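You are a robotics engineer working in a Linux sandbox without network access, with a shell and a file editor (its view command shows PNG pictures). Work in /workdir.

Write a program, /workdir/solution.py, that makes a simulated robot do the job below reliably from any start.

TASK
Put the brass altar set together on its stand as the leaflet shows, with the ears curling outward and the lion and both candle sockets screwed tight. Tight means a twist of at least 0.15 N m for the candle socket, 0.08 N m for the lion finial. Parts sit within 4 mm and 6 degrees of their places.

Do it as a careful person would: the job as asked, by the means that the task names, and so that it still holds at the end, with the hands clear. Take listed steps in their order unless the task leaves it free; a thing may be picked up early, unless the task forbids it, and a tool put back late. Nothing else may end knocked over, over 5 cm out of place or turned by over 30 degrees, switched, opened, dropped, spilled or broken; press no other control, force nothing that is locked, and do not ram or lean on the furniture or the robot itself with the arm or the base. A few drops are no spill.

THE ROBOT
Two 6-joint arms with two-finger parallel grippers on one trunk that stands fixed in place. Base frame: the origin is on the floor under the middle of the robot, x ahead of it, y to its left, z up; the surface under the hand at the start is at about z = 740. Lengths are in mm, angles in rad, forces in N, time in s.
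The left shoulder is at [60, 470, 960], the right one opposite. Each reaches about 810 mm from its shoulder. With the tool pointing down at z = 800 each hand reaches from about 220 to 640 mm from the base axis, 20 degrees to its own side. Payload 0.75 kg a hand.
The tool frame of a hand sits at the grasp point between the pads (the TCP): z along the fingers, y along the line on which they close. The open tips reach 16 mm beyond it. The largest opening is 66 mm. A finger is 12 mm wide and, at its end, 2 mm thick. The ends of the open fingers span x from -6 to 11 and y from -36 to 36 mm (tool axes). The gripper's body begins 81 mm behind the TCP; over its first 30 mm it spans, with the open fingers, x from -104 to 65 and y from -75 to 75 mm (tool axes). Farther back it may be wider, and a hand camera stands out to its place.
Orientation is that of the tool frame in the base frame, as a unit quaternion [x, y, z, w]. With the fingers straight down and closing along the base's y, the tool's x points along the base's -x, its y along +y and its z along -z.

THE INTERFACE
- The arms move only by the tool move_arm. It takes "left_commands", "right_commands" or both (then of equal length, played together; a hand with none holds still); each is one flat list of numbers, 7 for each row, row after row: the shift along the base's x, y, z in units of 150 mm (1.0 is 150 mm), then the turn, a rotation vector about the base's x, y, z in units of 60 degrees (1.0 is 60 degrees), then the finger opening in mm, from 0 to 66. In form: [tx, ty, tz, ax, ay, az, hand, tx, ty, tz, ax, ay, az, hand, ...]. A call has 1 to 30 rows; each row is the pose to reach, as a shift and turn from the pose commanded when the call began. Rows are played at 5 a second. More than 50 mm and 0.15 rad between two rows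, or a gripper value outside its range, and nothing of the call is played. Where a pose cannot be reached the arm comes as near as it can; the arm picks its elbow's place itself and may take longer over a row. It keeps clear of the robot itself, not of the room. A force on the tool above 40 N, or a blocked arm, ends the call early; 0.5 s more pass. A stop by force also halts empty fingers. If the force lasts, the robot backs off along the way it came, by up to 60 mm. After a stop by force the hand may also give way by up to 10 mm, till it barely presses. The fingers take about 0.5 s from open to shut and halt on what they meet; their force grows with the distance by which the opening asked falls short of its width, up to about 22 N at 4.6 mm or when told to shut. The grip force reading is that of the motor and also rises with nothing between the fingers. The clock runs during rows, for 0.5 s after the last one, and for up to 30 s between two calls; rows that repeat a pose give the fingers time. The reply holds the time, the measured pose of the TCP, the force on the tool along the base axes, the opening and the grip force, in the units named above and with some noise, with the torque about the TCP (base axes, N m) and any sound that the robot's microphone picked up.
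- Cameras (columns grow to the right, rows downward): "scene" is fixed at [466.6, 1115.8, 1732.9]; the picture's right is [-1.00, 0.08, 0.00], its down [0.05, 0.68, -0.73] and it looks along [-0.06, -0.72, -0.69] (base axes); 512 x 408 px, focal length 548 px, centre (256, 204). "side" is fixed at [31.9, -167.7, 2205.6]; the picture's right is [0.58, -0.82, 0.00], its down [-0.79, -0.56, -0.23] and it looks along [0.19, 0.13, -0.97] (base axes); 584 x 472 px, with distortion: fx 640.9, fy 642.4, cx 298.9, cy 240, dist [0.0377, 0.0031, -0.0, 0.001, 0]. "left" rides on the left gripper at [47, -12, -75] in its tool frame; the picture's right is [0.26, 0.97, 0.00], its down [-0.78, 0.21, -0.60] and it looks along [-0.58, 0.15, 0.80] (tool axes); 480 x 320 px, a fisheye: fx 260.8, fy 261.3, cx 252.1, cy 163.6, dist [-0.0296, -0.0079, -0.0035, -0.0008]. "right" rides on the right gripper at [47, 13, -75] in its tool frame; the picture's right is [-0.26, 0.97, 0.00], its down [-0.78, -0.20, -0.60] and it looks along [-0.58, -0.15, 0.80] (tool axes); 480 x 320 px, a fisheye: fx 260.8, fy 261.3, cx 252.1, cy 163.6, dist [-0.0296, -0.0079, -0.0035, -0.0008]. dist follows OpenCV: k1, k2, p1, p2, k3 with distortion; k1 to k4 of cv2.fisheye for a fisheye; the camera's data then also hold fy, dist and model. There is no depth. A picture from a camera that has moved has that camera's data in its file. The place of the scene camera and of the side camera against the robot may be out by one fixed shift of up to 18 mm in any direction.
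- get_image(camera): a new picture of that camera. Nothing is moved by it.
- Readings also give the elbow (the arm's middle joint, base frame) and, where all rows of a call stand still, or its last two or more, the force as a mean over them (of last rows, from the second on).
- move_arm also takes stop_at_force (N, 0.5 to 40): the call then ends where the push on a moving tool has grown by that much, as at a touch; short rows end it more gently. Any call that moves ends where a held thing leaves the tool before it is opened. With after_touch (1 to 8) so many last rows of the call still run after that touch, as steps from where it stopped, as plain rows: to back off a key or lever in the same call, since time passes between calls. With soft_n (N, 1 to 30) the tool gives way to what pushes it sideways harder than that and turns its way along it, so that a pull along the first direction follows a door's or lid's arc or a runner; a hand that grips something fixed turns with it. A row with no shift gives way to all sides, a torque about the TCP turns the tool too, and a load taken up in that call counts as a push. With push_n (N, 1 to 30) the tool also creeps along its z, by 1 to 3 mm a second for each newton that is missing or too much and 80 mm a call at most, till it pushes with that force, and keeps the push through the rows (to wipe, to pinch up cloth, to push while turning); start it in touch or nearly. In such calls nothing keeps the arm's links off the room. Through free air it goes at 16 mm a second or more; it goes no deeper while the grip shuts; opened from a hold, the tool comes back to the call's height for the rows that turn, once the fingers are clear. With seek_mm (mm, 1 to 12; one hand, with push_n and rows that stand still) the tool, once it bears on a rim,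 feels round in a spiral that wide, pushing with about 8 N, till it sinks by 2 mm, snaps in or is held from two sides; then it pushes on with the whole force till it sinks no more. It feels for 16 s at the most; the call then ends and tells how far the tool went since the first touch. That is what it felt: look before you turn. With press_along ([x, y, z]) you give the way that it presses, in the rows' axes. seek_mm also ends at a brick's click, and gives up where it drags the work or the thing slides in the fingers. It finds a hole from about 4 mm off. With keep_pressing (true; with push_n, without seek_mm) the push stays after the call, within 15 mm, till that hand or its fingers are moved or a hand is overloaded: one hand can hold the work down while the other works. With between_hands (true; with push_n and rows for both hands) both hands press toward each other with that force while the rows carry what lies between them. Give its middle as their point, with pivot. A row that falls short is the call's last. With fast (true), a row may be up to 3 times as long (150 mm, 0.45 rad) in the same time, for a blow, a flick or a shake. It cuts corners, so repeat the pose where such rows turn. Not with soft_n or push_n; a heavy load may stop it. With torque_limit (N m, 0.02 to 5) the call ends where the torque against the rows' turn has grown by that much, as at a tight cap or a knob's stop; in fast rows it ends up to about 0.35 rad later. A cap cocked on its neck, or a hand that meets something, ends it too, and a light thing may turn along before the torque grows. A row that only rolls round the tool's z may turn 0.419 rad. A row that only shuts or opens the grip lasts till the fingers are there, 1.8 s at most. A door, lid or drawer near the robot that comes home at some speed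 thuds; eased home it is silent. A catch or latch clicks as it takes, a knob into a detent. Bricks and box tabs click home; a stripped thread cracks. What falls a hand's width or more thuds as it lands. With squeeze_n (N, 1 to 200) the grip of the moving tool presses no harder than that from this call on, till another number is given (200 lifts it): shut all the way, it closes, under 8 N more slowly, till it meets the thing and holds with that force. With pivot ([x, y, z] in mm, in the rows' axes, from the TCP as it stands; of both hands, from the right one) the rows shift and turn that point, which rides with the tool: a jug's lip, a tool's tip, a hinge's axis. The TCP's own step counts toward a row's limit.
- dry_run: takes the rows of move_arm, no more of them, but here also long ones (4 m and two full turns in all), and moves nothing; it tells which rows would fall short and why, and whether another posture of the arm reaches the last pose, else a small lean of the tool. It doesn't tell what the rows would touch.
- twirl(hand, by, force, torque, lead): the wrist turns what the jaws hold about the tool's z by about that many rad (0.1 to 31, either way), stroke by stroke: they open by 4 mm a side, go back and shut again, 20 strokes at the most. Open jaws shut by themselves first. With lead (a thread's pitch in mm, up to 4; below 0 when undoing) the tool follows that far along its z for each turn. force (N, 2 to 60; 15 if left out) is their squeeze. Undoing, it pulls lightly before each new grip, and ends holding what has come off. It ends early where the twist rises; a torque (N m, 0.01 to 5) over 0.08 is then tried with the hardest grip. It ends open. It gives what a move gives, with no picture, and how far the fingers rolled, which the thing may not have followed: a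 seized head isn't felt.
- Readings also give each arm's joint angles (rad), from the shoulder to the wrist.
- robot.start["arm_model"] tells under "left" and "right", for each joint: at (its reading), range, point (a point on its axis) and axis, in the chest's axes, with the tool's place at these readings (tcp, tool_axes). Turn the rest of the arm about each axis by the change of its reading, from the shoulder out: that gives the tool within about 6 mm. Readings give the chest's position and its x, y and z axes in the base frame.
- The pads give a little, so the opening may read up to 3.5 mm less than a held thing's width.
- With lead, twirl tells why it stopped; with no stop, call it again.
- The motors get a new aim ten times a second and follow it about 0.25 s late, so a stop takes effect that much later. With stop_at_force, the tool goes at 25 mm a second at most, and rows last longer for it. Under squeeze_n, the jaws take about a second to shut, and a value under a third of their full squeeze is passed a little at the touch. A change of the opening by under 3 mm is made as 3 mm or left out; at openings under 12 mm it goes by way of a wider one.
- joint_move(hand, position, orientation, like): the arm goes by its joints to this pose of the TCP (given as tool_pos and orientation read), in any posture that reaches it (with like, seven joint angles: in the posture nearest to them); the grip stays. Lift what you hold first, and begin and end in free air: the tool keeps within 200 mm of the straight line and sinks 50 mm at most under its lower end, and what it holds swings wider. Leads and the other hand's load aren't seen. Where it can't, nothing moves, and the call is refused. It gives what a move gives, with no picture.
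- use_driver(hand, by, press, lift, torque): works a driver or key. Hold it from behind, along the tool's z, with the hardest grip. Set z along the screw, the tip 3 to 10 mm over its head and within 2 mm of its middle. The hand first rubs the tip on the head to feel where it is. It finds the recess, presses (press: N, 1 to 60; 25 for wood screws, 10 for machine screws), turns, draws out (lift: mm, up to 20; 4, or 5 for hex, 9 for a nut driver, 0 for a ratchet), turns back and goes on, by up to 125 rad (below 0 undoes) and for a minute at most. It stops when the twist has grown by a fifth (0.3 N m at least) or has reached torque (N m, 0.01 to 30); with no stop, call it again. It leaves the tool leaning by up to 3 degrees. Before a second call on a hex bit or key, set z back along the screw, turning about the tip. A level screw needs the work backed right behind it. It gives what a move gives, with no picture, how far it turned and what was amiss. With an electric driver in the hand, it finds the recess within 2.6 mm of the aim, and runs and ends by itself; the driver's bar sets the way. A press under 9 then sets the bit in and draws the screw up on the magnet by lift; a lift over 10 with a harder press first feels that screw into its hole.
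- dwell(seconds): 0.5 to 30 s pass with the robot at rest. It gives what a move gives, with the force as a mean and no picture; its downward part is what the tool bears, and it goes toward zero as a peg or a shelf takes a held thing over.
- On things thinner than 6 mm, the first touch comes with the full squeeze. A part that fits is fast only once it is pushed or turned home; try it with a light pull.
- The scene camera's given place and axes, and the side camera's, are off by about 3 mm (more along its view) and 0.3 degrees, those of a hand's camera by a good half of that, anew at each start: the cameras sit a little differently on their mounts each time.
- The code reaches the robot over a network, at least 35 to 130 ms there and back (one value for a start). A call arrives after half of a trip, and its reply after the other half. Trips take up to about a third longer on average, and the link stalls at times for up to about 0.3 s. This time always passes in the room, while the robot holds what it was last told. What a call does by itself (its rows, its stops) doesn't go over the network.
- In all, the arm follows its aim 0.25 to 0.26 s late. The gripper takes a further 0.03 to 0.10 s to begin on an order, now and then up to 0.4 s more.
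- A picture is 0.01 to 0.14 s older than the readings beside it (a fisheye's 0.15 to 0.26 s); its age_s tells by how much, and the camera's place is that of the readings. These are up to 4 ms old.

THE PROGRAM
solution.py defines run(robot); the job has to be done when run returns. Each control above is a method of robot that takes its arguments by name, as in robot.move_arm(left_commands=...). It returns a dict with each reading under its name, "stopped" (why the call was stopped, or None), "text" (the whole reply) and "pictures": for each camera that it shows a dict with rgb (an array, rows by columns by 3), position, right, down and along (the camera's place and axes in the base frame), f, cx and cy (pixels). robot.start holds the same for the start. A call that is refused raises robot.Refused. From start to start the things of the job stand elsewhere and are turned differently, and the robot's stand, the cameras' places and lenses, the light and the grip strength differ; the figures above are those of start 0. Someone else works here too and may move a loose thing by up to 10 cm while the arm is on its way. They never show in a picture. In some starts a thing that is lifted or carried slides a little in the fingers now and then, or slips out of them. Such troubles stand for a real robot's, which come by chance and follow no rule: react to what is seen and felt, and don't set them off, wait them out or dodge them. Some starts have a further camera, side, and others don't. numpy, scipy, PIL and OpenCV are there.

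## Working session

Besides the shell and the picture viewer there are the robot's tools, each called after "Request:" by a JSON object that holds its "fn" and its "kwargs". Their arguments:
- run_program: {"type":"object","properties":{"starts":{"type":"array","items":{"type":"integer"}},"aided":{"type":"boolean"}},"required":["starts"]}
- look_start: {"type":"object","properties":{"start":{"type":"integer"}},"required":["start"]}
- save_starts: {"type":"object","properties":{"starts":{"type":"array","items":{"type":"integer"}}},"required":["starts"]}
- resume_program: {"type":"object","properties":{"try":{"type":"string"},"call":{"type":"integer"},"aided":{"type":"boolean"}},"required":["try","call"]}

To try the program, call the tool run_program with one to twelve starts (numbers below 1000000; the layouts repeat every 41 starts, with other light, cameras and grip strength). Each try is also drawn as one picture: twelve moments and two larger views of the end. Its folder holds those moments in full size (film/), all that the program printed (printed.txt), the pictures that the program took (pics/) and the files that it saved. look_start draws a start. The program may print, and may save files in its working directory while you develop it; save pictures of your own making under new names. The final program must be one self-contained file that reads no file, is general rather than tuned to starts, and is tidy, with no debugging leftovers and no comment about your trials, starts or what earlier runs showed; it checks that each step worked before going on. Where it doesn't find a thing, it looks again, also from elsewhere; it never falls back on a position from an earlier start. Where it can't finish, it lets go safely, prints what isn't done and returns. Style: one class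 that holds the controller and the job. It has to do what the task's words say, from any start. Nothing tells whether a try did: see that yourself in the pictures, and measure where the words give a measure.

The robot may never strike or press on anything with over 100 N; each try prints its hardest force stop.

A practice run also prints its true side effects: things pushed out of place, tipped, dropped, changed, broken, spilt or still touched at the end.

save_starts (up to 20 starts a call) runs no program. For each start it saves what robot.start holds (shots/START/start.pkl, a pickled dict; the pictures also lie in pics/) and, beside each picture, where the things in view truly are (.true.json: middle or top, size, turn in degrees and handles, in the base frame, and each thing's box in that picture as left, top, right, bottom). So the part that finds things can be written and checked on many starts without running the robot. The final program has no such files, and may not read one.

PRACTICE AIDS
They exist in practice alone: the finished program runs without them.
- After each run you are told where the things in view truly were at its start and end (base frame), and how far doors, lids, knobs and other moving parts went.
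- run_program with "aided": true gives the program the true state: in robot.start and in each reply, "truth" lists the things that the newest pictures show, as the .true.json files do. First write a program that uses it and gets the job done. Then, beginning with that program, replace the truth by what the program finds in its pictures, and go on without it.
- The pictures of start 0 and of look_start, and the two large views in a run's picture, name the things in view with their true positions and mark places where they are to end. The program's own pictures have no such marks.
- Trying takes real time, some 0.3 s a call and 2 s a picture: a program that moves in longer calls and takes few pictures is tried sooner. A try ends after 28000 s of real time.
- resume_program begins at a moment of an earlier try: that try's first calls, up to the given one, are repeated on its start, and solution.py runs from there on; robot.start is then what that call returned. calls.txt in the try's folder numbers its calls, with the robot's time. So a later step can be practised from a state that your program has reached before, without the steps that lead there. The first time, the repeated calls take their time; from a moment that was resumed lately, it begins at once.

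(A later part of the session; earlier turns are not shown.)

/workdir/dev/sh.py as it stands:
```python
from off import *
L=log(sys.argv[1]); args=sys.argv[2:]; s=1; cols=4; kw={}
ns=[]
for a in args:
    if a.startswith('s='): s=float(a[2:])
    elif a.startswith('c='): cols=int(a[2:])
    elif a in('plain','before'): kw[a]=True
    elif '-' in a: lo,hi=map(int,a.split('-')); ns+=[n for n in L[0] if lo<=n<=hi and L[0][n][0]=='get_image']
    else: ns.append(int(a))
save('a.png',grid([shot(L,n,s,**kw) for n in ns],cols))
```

Request:
{"fn": "run_program", "kwargs": {"starts": [12,19,3], "aided": true}}

```text
start 12: the program ran to its end; ended at 140 s after 68 calls; force stops 0; side effects: none; picture: runs/014_start12/film.png
truly, at the start (base frame, mm): altar stand middle [417.0, 99.0, 755.0], turned -90.0 degrees; candlestick foot middle [287.0, 523.0, 822.0], turned -54.0 degrees; brass baluster middle [426.0, 590.0, 763.0], turned -10.0 degrees; wax catcher middle [430.0, 377.0, 753.0], turned -128.0 degrees; brass sleeve middle [453.0, 510.0, 760.0], turned 143.0 degrees; altar candle middle [275.0, -111.0, 781.0], turned -89.0 degrees; candlestick foot middle [484.0, -191.0, 822.0], turned 3.0 degrees; brass baluster middle [465.0, -278.0, 763.0], turned -18.0 degrees; wax catcher middle [329.0, -422.0, 753.0], turned -137.0 degrees; brass sleeve middle [279.0, 326.0, 760.0], turned -47.0 degrees; altar candle middle [278.0, -271.0, 781.0], turned -89.0 degrees; brass incense burner middle [598.0, 382.0, 791.0], turned 141.0 degrees; burner ear middle [276.0, -170.0, 787.0], turned -89.0 degrees; burner ear middle [277.0, -226.0, 787.0], turned -89.0 degrees; burner lid middle [379.0, -153.0, 761.0], turned -84.0 degrees; candle socket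 middle [270.0, 223.0, 756.0], turned 35.0 degrees
truly, at the end (base frame, mm): altar stand middle [417.0, 99.0, 755.0], turned -90.0 degrees; candlestick foot middle [287.0, 523.0, 822.0], turned -54.0 degrees; brass baluster middle [426.0, 590.0, 763.0], turned -10.0 degrees; wax catcher middle [430.0, 377.0, 753.0], turned -128.0 degrees; brass sleeve middle [453.0, 510.0, 760.0], turned 143.0 degrees; altar candle middle [275.0, -111.0, 781.0], turned -89.0 degrees; candlestick foot middle [484.0, -191.0, 822.0], turned 3.0 degrees; brass baluster middle [465.0, -278.0, 763.0], turned -18.0 degrees; wax catcher middle [329.0, -422.0, 753.0], turned -137.0 degrees; brass sleeve middle [279.0, 326.0, 760.0], turned -47.0 degrees; altar candle middle [278.0, -271.0, 781.0], turned -89.0 degrees; brass incense burner middle [417.0, 99.0, 815.0], turned 90.0 degrees; burner ear middle [276.0, -170.0, 787.0], turned -89.0 degrees; burner ear middle [277.0, -226.0, 787.0], turned -89.0 degrees; burner lid middle [376.0, -151.0, 761.0], turned -84.0 degrees; candle socket middle [270.0, 223.0, 756.0], turned 35.0 degrees
== 38 t=61 cpu=20 burner
[38] leg left cost 0.08 pitch 15.0 hold 5 
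[41] follow burner 0.68 0.84 [ 0.    0.    0.09  1.34 -0.45  0.  ]
[41] pick 35 score 0.84 off [ 1.51 -0.17  0.31  1.51 -4.07 -1.18]
[44] pick 0 score 0.68 off [ 0.68 -0.15 -0.66  3.45 -0.25  0.59]
[47] gap 55.9 of 56 moved [ 0.1   0.05  0.18 -1.1   0.05 -1.76]
[49] follow burner 0.42 0.71 [-0.3  -1.43 -0.75 -1.23  0.53  0.04]
[49] held 0.71 in hand [ 0.22 -0.11  0.33 -0.79 -0.14 -2.14] gap 55.9 F [  1.8   0.3 -10.6]
[56] follow burner 0.31 0.49 [-0.49 -0.97 -0.15  2.57  0.03  1.55]
[56] view 0.65 0.49 sight [ 0.89  0.05 -0.45] 258.0 cos 0.45 changed [-0.78  0.7  -0.24]
[58] hover [0.69 0.56 1.72] lean 0.3
[59] entered off [0.43 0.18 0.21 0.11 0.6  0.52] F [-3.7  4.3  0.9] gap 55.9
[61] down off [0.48 0.2  0.25 0.05 0.44 0.57] F [-1.9  2.6  4.3] gap 55.9
[64] follow burner 0.34 0.85 [-0.21 -0.43  0.05  1.87  1.04  2.6 ]
[64] left 0.85 off [0.3  0.06 0.26 1.53 0.15 2.42] F [ 3.  -1.9 -1.4] gap 65.7
== 64 t=127 cpu=22 lid
[64] leg right cost 1.07 pitch 45.0 hold 6 
[67] follow lid 0.29 0.67 [0.   0.   1.15 1.56 1.47 0.  ]
[67] pick 35 score 0.67 off [-2.25  0.6   0.92  6.08 10.45 -4.87]
Traceback (most recent call last):
  File "solution.py", line 1585, in run
    job.work()
    ~~~~~~~~^^
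  File "solution.py", line 1594, in work
    _w(s)
    ~~^^^
  File "solution.py", line 1502, in work
    self.pick(leg.arm, leg.thing, leg.hold)
    ~~~~~~~~~^^^^^^^^^^^^^^^^^^^^^^^^^^^^^^
  File "solution.py", line 1383, in pick
    self.settle(arm, raised(thing.T @ grasp, back, back), 1.0 + back / 3, 2)
    ~~~~~~~~~~~^^^^^^^^^^^^^^^^^^^^^^^^^^^^^^^^^^^^^^^^^^^^^^^^^^^^^^^^^^^^^
  File "solution.py", line 1374, in settle
    self.move(arm, target, speed=12.0)
    ~~~~~~~~~^^^^^^^^^^^^^^^^^^^^^^^^^
  File "solution.py", line 1366, in move
    raise RuntimeError(f"the {arm.hand} hand was stopped short")
RuntimeError: the right hand was stopped short

== 68 t=140 cpu=22 end
wall 147 in calls 117

start 19: the program ran to its end; ended at 726 s after 380 calls; force stops 0; side effects: lu spool1 is still touched; picture: runs/014_start19/film.png
truly, at the start (base frame, mm): altar stand middle [415.0, 50.0, 755.0], turned -90.0 degrees; candlestick foot middle [588.0, 35.0, 822.0], turned -6.0 degrees; brass baluster middle [244.0, 511.0, 763.0], turned 40.0 degrees; wax catcher middle [266.0, 247.0, 753.0], turned -87.0 degrees; brass sleeve middle [342.0, 394.0, 760.0], turned 4.0 degrees; altar candle middle [227.0, -97.0, 781.0], turned -84.0 degrees; candlestick foot middle [562.0, -184.0, 822.0], turned 34.0 degrees; brass baluster middle [445.0, -203.0, 763.0], turned 152.0 degrees; wax catcher middle [325.0, -368.0, 753.0], turned 56.0 degrees; brass sleeve middle [317.0, -89.0, 760.0], turned -97.0 degrees; altar candle middle [244.0, -256.0, 781.0], turned -84.0 degrees; brass incense burner middle [562.0, 279.0, 791.0], turned -70.0 degrees; burner ear middle [233.0, -156.0, 787.0], turned -84.0 degrees; burner ear middle [239.0, -212.0, 787.0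], turned -84.0 degrees; burner lid middle [471.0, -411.0, 761.0], turned 87.0 degrees; candle socket middle [295.0, 354.0, 756.0], turned 174.0 degrees
truly, at the end (base frame, mm): altar stand middle [415.0, 50.0, 755.0], turned -90.0 degrees; candlestick foot middle [416.0, 188.0, 846.0], turned 42.0 degrees; brass baluster middle [415.0, 188.0, 829.0], turned 69.0 degrees; wax catcher middle [415.0, 188.0, 865.0], turned -71.0 degrees; brass sleeve middle [416.0, 188.0, 898.0], turned -10.0 degrees; altar candle middle [227.0, -97.0, 781.0], turned -84.0 degrees; candlestick foot middle [414.0, -88.0, 846.0], turned 49.0 degrees; brass baluster middle [414.0, -87.0, 829.0], turned -172.0 degrees; wax catcher middle [415.0, -88.0, 865.0], turned 83.0 degrees; brass sleeve middle [415.0, -85.0, 947.0], turned -66.0 degrees; altar candle middle [244.0, -256.0, 781.0], turned -84.0 degrees; brass incense burner middle [416.0, 50.0, 815.0], turned -90.0 degrees; burner ear middle [233.0, -156.0, 787.0], turned -84.0 degrees; burner ear middle [239.0, -212.0, 787.0], turned -84.0 degrees; burner lid middle [417.0, 50.0, 881.0], turned -90.0 degrees; candle socket middle [295.0, 354.0, 756.0], turned 174.0 degrees
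5   0.02  0.31  4.49 -0.18  0.06]
[329] gap 22.7 of 23 moved [ 0.   -0.03  0.   -0.29 -0.02 -0.08]
[331] follow sleeve 0.38 0.84 [-0.49 -0.61 -0.29 -0.55 -0.26 -0.59]
[331] held 0.84 in hand [ 0.57 -0.25  0.49  2.36 -0.64  0.36] gap 22.7 F [-0.3  0.3 -5.4]
[338] follow sleeve 0.26 0.59 [ 0.47 -3.27  0.47  1.98  0.   -0.27]
[338] view 0.8 0.59 sight [ 0.68  0.72 -0.11] 232.0 cos 0.28 changed [ 0.52 -0.5   0.24]
[340] hover [-0.08 -0.15  0.31] lean 0.7
[341] entered off [ 0.15  0.14  0.19 -0.22 -0.27 43.29] F [ 3.6 -3.1 -0.3] gap 22.7
[343] down off [ 0.1   0.08  0.08 -0.23 -0.65  0.41] F [ 1.3 -0.8 12.1] gap 22.4
[346] left 0.00 off [ 0.05 -0.31  0.08 -0.59  0.24  0.32] F [ 0.8 -0.2 -2.6] gap 38.6
== 347 t=672 cpu=44 sleeve
[347] leg right cost 0.47 pitch 30.0 hold 4 
[350] pick 35 score 0.69 off [-0.41  0.07 -0.3   0.34  2.4  -1.96]
[353] pick 0 score 0.47 off [ 0.04 -0.27  0.38 -0.22 -3.13 -2.38]
[356] gap 24.0 of 23 moved [-0.06 -0.1  -0.23 -0.36  0.01 -0.18]
[358] follow sleeve 0.56 0.73 [ 0.78  2.88  2.15  1.39  0.34 -1.04]
[358] held 0.73 in hand [-0.23 -2.35 -1.79  0.65 -0.08 -0.29] gap 24.0 F [-0.1  0.6 -4. ]
[366] follow sleeve 0.16 0.65 [-0.26 -0.49  0.83 -4.63  0.7   6.4 ]
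[366] view 0.62 0.65 sight [-0.64 -0.75 -0.13] 217.0 cos 0.06 changed [-0.63 -0.71 -6.43]
[368] hover [0.58 1.84 1.15] lean 0.8
[370] hover [-1.18  2.56 -1.59] lean 1.1
[372] hover [-0.14  1.36  0.98] lean 1.1
[374] hover [ 0.38  1.63 -1.7 ] lean 1.2
[376] hover [-1.22  1.36  1.09] lean 0.8
[378] hover [0.88 0.99 0.92] lean 0.9
[379] entered off [ 0.21  0.14 -0.41  0.21  0.33 45.8 ] F [3.7 6.8 1.6] gap 23.8
[380] stopped: , approached as far as the arm can: row 1 (row 1: joint 2 at its end (1 is at the shoulder); short by 14.0 mm and 0.052 rad)
right_tool_pos: [407.2, -
Traceback (most recent call last):
  File "solution.py", line 1585, in run
    job.work()
    ~~~~~~~~^^
  File "solution.py", line 1594, in work
    _w(s)
    ~~^^^
  File "solution.py", line 1503, in work
    self.place(leg.arm, leg.seat)
    ~~~~~~~~~~^^^^^^^^^^^^^^^^^^^
  File "solution.py", line 1457, in place
    self.park(self.other(arm))
    ~~~~~~~~~^^^^^^^^^^^^^^^^^
  File "solution.py", line 1283, in park
    self.travel(arm, REST * MIRROR[arm.hand])
    ~~~~~~~~~~~^^^^^^^^^^^^^^^^^^^^^^^^^^^^^^
  File "solution.py", line 1276, in travel
    raise RuntimeError(f"the {arm.hand} arm was stopped on its way")
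RuntimeError: the left arm was stopped on its way

== 380 t=726 cpu=47 end
wall 829 in calls 774

start 3: the program ran to its end; ended at 277 s after 134 calls; force stops 1, the hardest at 42 N; side effects: none; picture: runs/014_start3/film.png
truly, at the start (base frame, mm): altar stand middle [391.0, 124.0, 755.0], turned -90.0 degrees; candlestick foot middle [449.0, 523.0, 822.0], turned -131.0 degrees; brass baluster middle [275.0, 294.0, 763.0], turned -126.0 degrees; wax catcher middle [226.0, 431.0, 753.0], turned 99.0 degrees; brass sleeve middle [415.0, 425.0, 760.0], turned -19.0 degrees; altar candle middle [250.0, -133.0, 781.0], turned -92.0 degrees; candlestick foot middle [423.0, -255.0, 822.0], turned 21.0 degrees; brass baluster middle [569.0, 48.0, 763.0], turned -13.0 degrees; wax catcher middle [414.0, -435.0, 753.0], turned -74.0 degrees; brass sleeve middle [333.0, -296.0, 760.0], turned 116.0 degrees; altar candle middle [245.0, -293.0, 781.0], turned -92.0 degrees; brass incense burner middle [549.0, 302.0, 791.0], turned -132.0 degrees; burner ear middle [248.0, -192.0, 787.0], turned -92.0 degrees; burner ear middle [246.0, -248.0, 787.0], turned -92.0 degrees; burner lid middle [523.0, -332.0, 761.0], turned -80.0 degrees; candle socket middle [254.0, 99.0, 756.0], turned 55.0 degrees
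truly, at the end (base frame, mm): altar stand middle [391.0, 124.0, 755.0], turned -90.0 degrees; candlestick foot middle [456.0, 524.0, 823.0], turned -131.0 degrees; brass baluster middle [275.0, 294.0, 763.0], turned -126.0 degrees; wax catcher middle [226.0, 431.0, 753.0], turned 99.0 degrees; brass sleeve middle [415.0, 425.0, 760.0], turned -19.0 degrees; altar candle middle [250.0, -133.0, 781.0], turned -92.0 degrees; candlestick foot middle [423.0, -255.0, 822.0], turned 21.0 degrees; brass baluster middle [569.0, 48.0, 763.0], turned -13.0 degrees; wax catcher middle [414.0, -435.0, 753.0], turned -74.0 degrees; brass sleeve middle [333.0, -296.0, 760.0], turned 116.0 degrees; altar candle middle [245.0, -293.0, 781.0], turned -92.0 degrees; brass incense burner middle [391.0, 123.0, 815.0], turned 91.0 degrees; burner ear middle [248.0, -192.0, 787.0], turned -92.0 degrees; burner ear middle [246.0, -248.0, 787.0], turned -92.0 degrees; burner lid middle [392.0, 122.0, 881.0], turned -90.0 degrees; candle socket middle [254.0, 99.0, 756.0], turned 55.0 degrees
.45 [ -1.9  -12.69  -1.97  -1.92  -0.45   0.12]
[86] view 0.45 0.22 sight [ 0.91 -0.32 -0.27] 230.0 cos -0.17 changed [ 0.18 -1.04  0.72]
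[88] hover [-0.21 -0.23  0.48] lean 0.6
[89] entered off [ 0.18 -1.08 -0.13  2.25 -0.36  2.07] F [ 0.7 -1.2  5.3] gap 56.2
[93] follow lid 0.09 0.5 [-0.28 -0.34  0.62 -0.7  -0.05 -3.57]
[93] left 0.50 off [-0.05  0.4  -0.43  2.    0.15 -1.56] F [ 5.8  7.8 -1.3] gap 65.9
== 93 t=191 cpu=25 lion
[93] leg left cost 1.93 pitch 75.0 hold 127 
[96] pick 35 score 0.71 off [ 0.03 -0.12 -0.62  4.97 -0.81  1.01]
[99] pick 0 score 0.59 off [ 0.14 -0.24 -0.59  2.22  0.8   0.94]
[102] gap 28.1 of 27.6 moved [-0.09  0.43 -0.05  0.47  0.61 -0.45]
[104] held 0.5 in hand [ 0.14 -0.32 -1.    0.35 -0.07  1.08] gap 28.1 F [ 0.4 -0.8 -4.4]
[111] view -0.06 0.26 sight [ 0.9   0.31 -0.31] 252.0 cos -0.23 changed [-0.06  0.53 -0.54]
[113] hover [-3.08  1.55  0.4 ] lean 1.2
[115] hover [-1.47  0.73  1.34] lean 0.8
[117] hover [-1.58 -0.03  1.79] lean 0.7
[119] hover [-0.98  0.47  2.16] lean 0.5
[121] hover [-1.62  0.03  1.98] lean 0.6
[123] hover [-1.82  0.79  0.69] lean 0.5
[124] entered off [-0.83 -0.37 -0.55  0.27 -1.41  5.76] F [-6.1  4.6  7.5] gap 27.3
[125] seen off [-0.67 -0.34 -0.53  0.23 -1.28  5.71] F [-6.1  4.6  7.5] gap 27.3
== 125 t=250 cpu=27 screw
[130] left 0.56 off [ 0.27  0.14 -0.76  0.67 -0.58  5.54] F [ 4.7 -2.8 -2.2] gap 43.3
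== 130 t=265 cpu=27 foot
[130] leg left cost 0.0 pitch 0.0 hold 19 
[133] pick 35 score 0.75 off [ 1.92 -0.61  0.62  0.88 -6.32 -3.67]
[134] stopped: stopped in row 9 (left hand): the force on the tool passed its limit at 42 N (the readings are from after the stop); the commanded pose is now the measured one
Traceback (most recent call last):
  File "solution.py", line 1585, in run
    job.work()
    ~~~~~~~~^^
  File "solution.py", line 1594, in work
    _w(s)
    ~~^^^
  File "solution.py", line 1502, in work
    self.pick(leg.arm, leg.thing, leg.hold)
    ~~~~~~~~~^^^^^^^^^^^^^^^^^^^^^^^^^^^^^^
  File "solution.py", line 1383, in pick
    self.settle(arm, raised(thing.T @ grasp, back, back), 1.0 + back / 3, 2)
    ~~~~~~~~~~~^^^^^^^^^^^^^^^^^^^^^^^^^^^^^^^^^^^^^^^^^^^^^^^^^^^^^^^^^^^^^
  File "solution.py", line 1374, in settle
    self.move(arm, target, speed=12.0)
    ~~~~~~~~~^^^^^^^^^^^^^^^^^^^^^^^^^
  File "solution.py", line 1366, in move
    raise RuntimeError(f"the {arm.hand} hand was stopped short")
RuntimeError: the left hand was stopped short

== 134 t=277 cpu=28 end
wall 294 in calls 257
```

```bash
cd /workdir/dev && export OMP_NUM_THREADS=1 && grep -E "==|view|entered|down|left |follow|seen|held" ../runs/014_start19/printed.txt | cut -c1-130 | head -95; python sh.py 014_start19 324-380 s=1 c=4
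```

```text
== 38 t=63 cpu=20 burner
[38] leg left cost 0.13 pitch 15.0 hold 5 
[48] follow burner 0.37 0.51 [ 0.57  0.81 -0.26 -1.73  0.02 -0.1 ]
[48] held 0.51 in hand [ 0.75  0.   -0.25 -0.75  1.2  -2.17] gap 55.6 F [  1.9  -0.5 -10.5]
[54] follow burner 0.25 0.49 [-1.98 -4.08 -0.96  5.3   0.15 -0.6 ]
[54] view 0.52 0.49 sight [ 0.05  0.89 -0.44] 266.0 cos 0.09 changed [ 1.96  2.59 -1.77]
[57] entered off [-0.07  0.73 -0.08 -3.55 -1.55  6.28] F [0.6 0.6 8.8] gap 55.6
[60] follow burner 0.18 0.53 [ 0.32 -1.87  0.67 -1.8  -0.09 -0.95]
[63] view 0.53 0.22 sight [ 0.87  0.22 -0.44] 290.0 cos 0.39 changed [ 0.36 -0.22 -0.45]
[66] entered off [-0.03  0.37  0.13 -0.54  0.31  0.77] F [-0.8  1.5  2.6] gap 55.6
[68] down off [ 0.1   0.15  0.14 -0.99  0.63  1.09] F [-3.3  3.7 -2.1] gap 55.6
[71] follow burner 0.14 0.83 [ 1.05  0.94 -0.77  1.3   1.22 -1.62]
[71] left 0.83 off [ 0.89 -0.11 -0.05  0.39  0.03  0.85] F [ 0.1 -0.6 -3.1] gap 65.6
== 71 t=144 cpu=24 lid
[82] follow lid 0.63 0.79 [-0.36 -0.05  0.32  0.22  0.13  0.39]
[82] held 0.79 in hand [-0.14  0.15 -0.45 -0.08  0.17  1.84] gap 56.2 F [ 2.2  1.2 -5.1]
[90] follow lid 0.25 0.6 [ 0.47  2.75  0.54 -1.2  -0.59  1.48]
[90] view 0.65 0.6 sight [ 0.39 -0.88 -0.25] 217.0 cos 0.16 changed [-0.33 -0.64  0.28]
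[97] entered off [ 0.12 -0.61 -0.45 -0.95  0.35  1.89] F [-0.7 -1.4  5.8] gap 56.2
[101] follow lid 0.31 0.67 [-0.53  1.7   0.21  0.43  0.29 -3.58]
[101] left 0.67 off [-0.35 -0.57  0.37 -1.11  0.11 -0.92] F [-0.1  0.8 -1.5] gap 65.9
== 101 t=202 cpu=25 lion
[101] leg left cost 1.72 pitch 75.0 hold 32 
[107] follow lion 0.41 0.55 [-0.   -0.    0.55 -1.02  0.66  0.  ]
[112] follow lion 0.14 0.52 [ 0.18  0.5  -3.84  0.97  0.07 -1.25]
[112] held 0.52 in hand [ 0.55  3.5   1.84 -0.48  0.91  0.26] gap 28.1 F [ 1.8 -2.6 -4.7]
[116] follow lion 0.23 0.59 [ 0.98 -1.3   1.18  1.12  0.15 -0.23]
[118] follow lion 0.24 0.53 [ 0.36  2.7  -0.97  2.97  0.03  2.32]
[118] view 0.59 0.53 sight [ 0.27  0.81 -0.52] 196.0 cos -0.22 changed [-0.12 -3.35  1.92]
[131] entered off [-0.54  0.42  0.51 -0.34 -1.11  5.78] F [-4.3  2.3  5.8] gap 27.3
[132] seen off [-0.49  0.45  0.53 -0.24 -1.14  6.07] F [-4.3  2.3  5.8] gap 27.3
== 132 t=255 cpu=28 screw
[136] follow lion 0.19 0.66 [1.96 0.27 0.12 1.6  1.91 0.79]
[136] left 0.66 off [ 1.64 -0.57  1.19  0.42  1.03  7.04] F [ 4.1 -3.7 -3.5] gap 43.2
== 136 t=264 cpu=28 foot
[147] held 0.66 in hand [-0.33  0.76 -0.16 -0.04  0.21  1.15] gap 5.4 F [ 1.2  0.5 -6.7]
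[151] follow foot 0.76 0.93 [-0.46  2.09 -1.49 -2.69  0.2  -2.63]
[154] follow foot 0.39 0.69 [ 0.43  2.83  0.65 -2.13 -0.03 -0.91]
[154] view 0.93 0.69 sight [ 0.42 -0.8  -0.43] 273.0 cos 0.36 changed [-0.43 -0.36 -0.02]
[157] entered off [ 0.67 -0.41  0.11  2.19  2.68  1.67] F [-3.8 -5.   2.6] gap 5.4
[160] down off [ 0.53 -0.54  0.18  2.47  2.59  1.87] F [1.5 1.  6.4] gap 5.4
[163] follow foot 0.31 0.93 [-1.29 -0.21 -2.08 -2.31 -3.44  1.84]
[163] left 0.93 off [-0.19  0.62 -1.92  0.23  0.61  2.65] F [ 0.9 -0.3 -3.2] gap 22.4
== 163 t=317 cpu=31 foot
[163] leg left cost 0.42 pitch 30.0 hold 21 
[169] follow foot 0.34 0.64 [ 0.    0.    0.   -1.45  1.1   0.  ]
[174] follow foot 0.32 0.56 [ 0.25  3.03 -0.71 -2.44 -0.27 -0.21]
[174] held 0.56 in hand [ 0.76  1.73  0.94 -0.08 -0.72  1.36] gap 25.9 F [ 6.2 -5.3 -5.3]
[180] view 0.58 0.34 sight [-0.45  0.76 -0.47] 279.0 cos 0.08 changed [ 0.74  0.01 -0.56]
[183] entered off [-0.8  -0.36  0.23  1.6  -1.52  1.63] F [-7.5  6.8  8.7] gap 25.9
[186] down off [-0.8  -0.28  0.02  1.57 -2.75  1.47] F [-7.   5.1  9.3] gap 25.9
[189] follow foot 0.74 0.88 [-0.31  1.54  0.08 -2.49 -0.24  2.09]
[189] left 0.88 off [ 0.95  1.05  0.09  0.45 -1.36  2.18] F [ 0.3 -0.7 -1.7] gap 42.7
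== 189 t=377 cpu=33 baluster
[200] follow baluster 0.27 0.91 [-0.44  0.91  0.37 -2.09  0.19  1.25]
[200] held 0.91 in hand [ 0.63  0.92 -0.65 -1.16  0.98 -4.11] gap 23.5 F [ 0.2 -0.5 -4.9]
[207] follow baluster 0.42 0.63 [ 0.6  -3.64  0.15  2.    0.36  1.86]
[207] view 0.78 0.63 sight [ 0.13 -0.94 -0.3 ] 249.0 cos 0.12 changed [ 2.19  1.26 -1.68]
[214] entered off [  0.3    0.01   0.08  -1.35   0.34 112.1 ] F [0.  0.  1.8] gap 23.5
[216] down off [ 0.43 -0.73  0.38 -0.25  1.68  0.45] F [ 0.1 -1.   5.3] gap 23.2
[219] follow baluster 0.57 0.88 [-1.4   0.97  1.7  -1.62 -2.06  0.43]
[219] left 0.88 off [-0.19  1.15  2.06 -2.41  1.27  1.24] F [ 2.1  2.3 -3.2] gap 41.3
== 220 t=438 cpu=35 baluster
[220] leg left cost 0.65 pitch 45.0 hold 16 
[231] held 0.72 in hand [ 0.24 -0.64 -0.04  3.1   0.75 -2.41] gap 23.5 F [ 2.3  1.7 -4.8]
[239] follow baluster 0.4 0.6 [ 0.06 -0.39  0.46  0.62 -0.29  1.09]
[239] view 0.34 0.6 sight [ 0.83  0.55 -0.13] 158.0 cos -0.08 changed [-0.8  -1.94 -0.87]
[250] entered off [ -0.16   0.01  -0.06  -0.99   0.67 112.91] F [ 0.3 -0.4  2.1] gap 23.5
[253] down off [-0.19  0.47  0.12 -1.96  1.43  0.1 ] F [4.8 1.1 7.6] gap 23.5
[256] left 0.31 off [-0.03 -0.37  0.12 -0.82  1.04  1.41] F [-0.6  0.2 -2.7] gap 40.5
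== 257 t=506 cpu=38 catcher
[257] leg left cost 0.0 pitch 0.0 hold 3 
[267] held 0.74 in hand [-0.31 -0.53 -0.05  0.86 -1.    0.26] gap 23.8 F [ 1.  -1.2 -5. ]
[274] follow catcher 0.42 0.69 [-1.38  0.44  0.32 -0.55  0.01  1.  ]
[274] view 0.8 0.69 sight [ 0.22  0.91 -0.36] 257.0 cos 0.31 changed [ 0.29  0.78 -0.88]
[287] entered off [-0.    0.    0.38  0.28 -0.03 68.35] F [0.3 0.  1.5] gap 23.8
[289] down off [ 0.14  0.03 -0.25 -1.13  0.87 -0.3 ] F [-0.5  0.5  5.2] gap 23.8
[292] left 0.72 off [-0.05 -0.09  0.03 -1.16  0.98 -0.09] F [-0.3 -0.3 -3.3] gap 38.6
== 293 t=567 cpu=41 catcher
[304] follow catcher 0.7 0.85 [-0.39 -0.35  1.1  -0.25  0.17  0.19]
[304] held 0.85 in hand [-0.01 -0.03 -1.34  1.62  0.7  -0.65] gap 23.8 F [ 0.1  0.8 -5.5]
[311] view 0.82 0.45 sight [ 0.65 -0.76 -0.1 ] 233.0 cos 0.17 changed [ 0.31  0.25 -0.4 ]
[314] entered off [ 0.27  0.43 -0.46 -1.26  1.28 67.55] F [ 5.6  6.3 -0.3] gap 23.8
[316] down off [ 0.02  0.15  0.3  -0.27  0.11 -1.34] F [ 2.8  1.9 10.5] gap 23.5
[319] follow catcher 0.52 0.87 [ 1.27  2.8   1.61 -0.42 -1.24  4.73]
[319] left 0.87 off [ 1.36  1.01  1.91 -0.92 -0.35  2.04] F [ 0.5  0.2 -3.7] gap 39.4
== 320 t=620 cpu=42 sleeve
[320] leg left cost 0.0 pitch 0.0 hold 6 
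[331] follow sleeve 0.38 0.84 [-0.49 -0.61 -0.29 -0.55 -0.26 -0.59]
[331] held 0.84 in hand [ 0.57 -0.25  0.49  2.36 -0.64  0.36] gap 22.7 F [-0.3  0.3 -5.4]
[338] follow sleeve 0.26 0.59 [ 0.47 -3.27  0.47  1.98  0.   -0.27]
[338] view 0.8 0.59 sight [ 0.68  0.72 -0.11] 232.0 cos 0.28 changed [ 0.52 -0.5   0.24]
[341] entered off [ 0.15  0.14  0.19 -0.22 -0.27 43.29] F [ 3.6 -3.1 -0.3] gap 22.7
[343] down off [ 0.1   0.08  0.08 -0.23 -0.65  0.41] F [ 1.3 -0.8 12.1] gap 22.4
[346] left 0.00 off [ 0.05 -0.31  0.08 -0.59  0.24  0.32] F [ 0.8 -0.2 -2.6] gap 38.6
```

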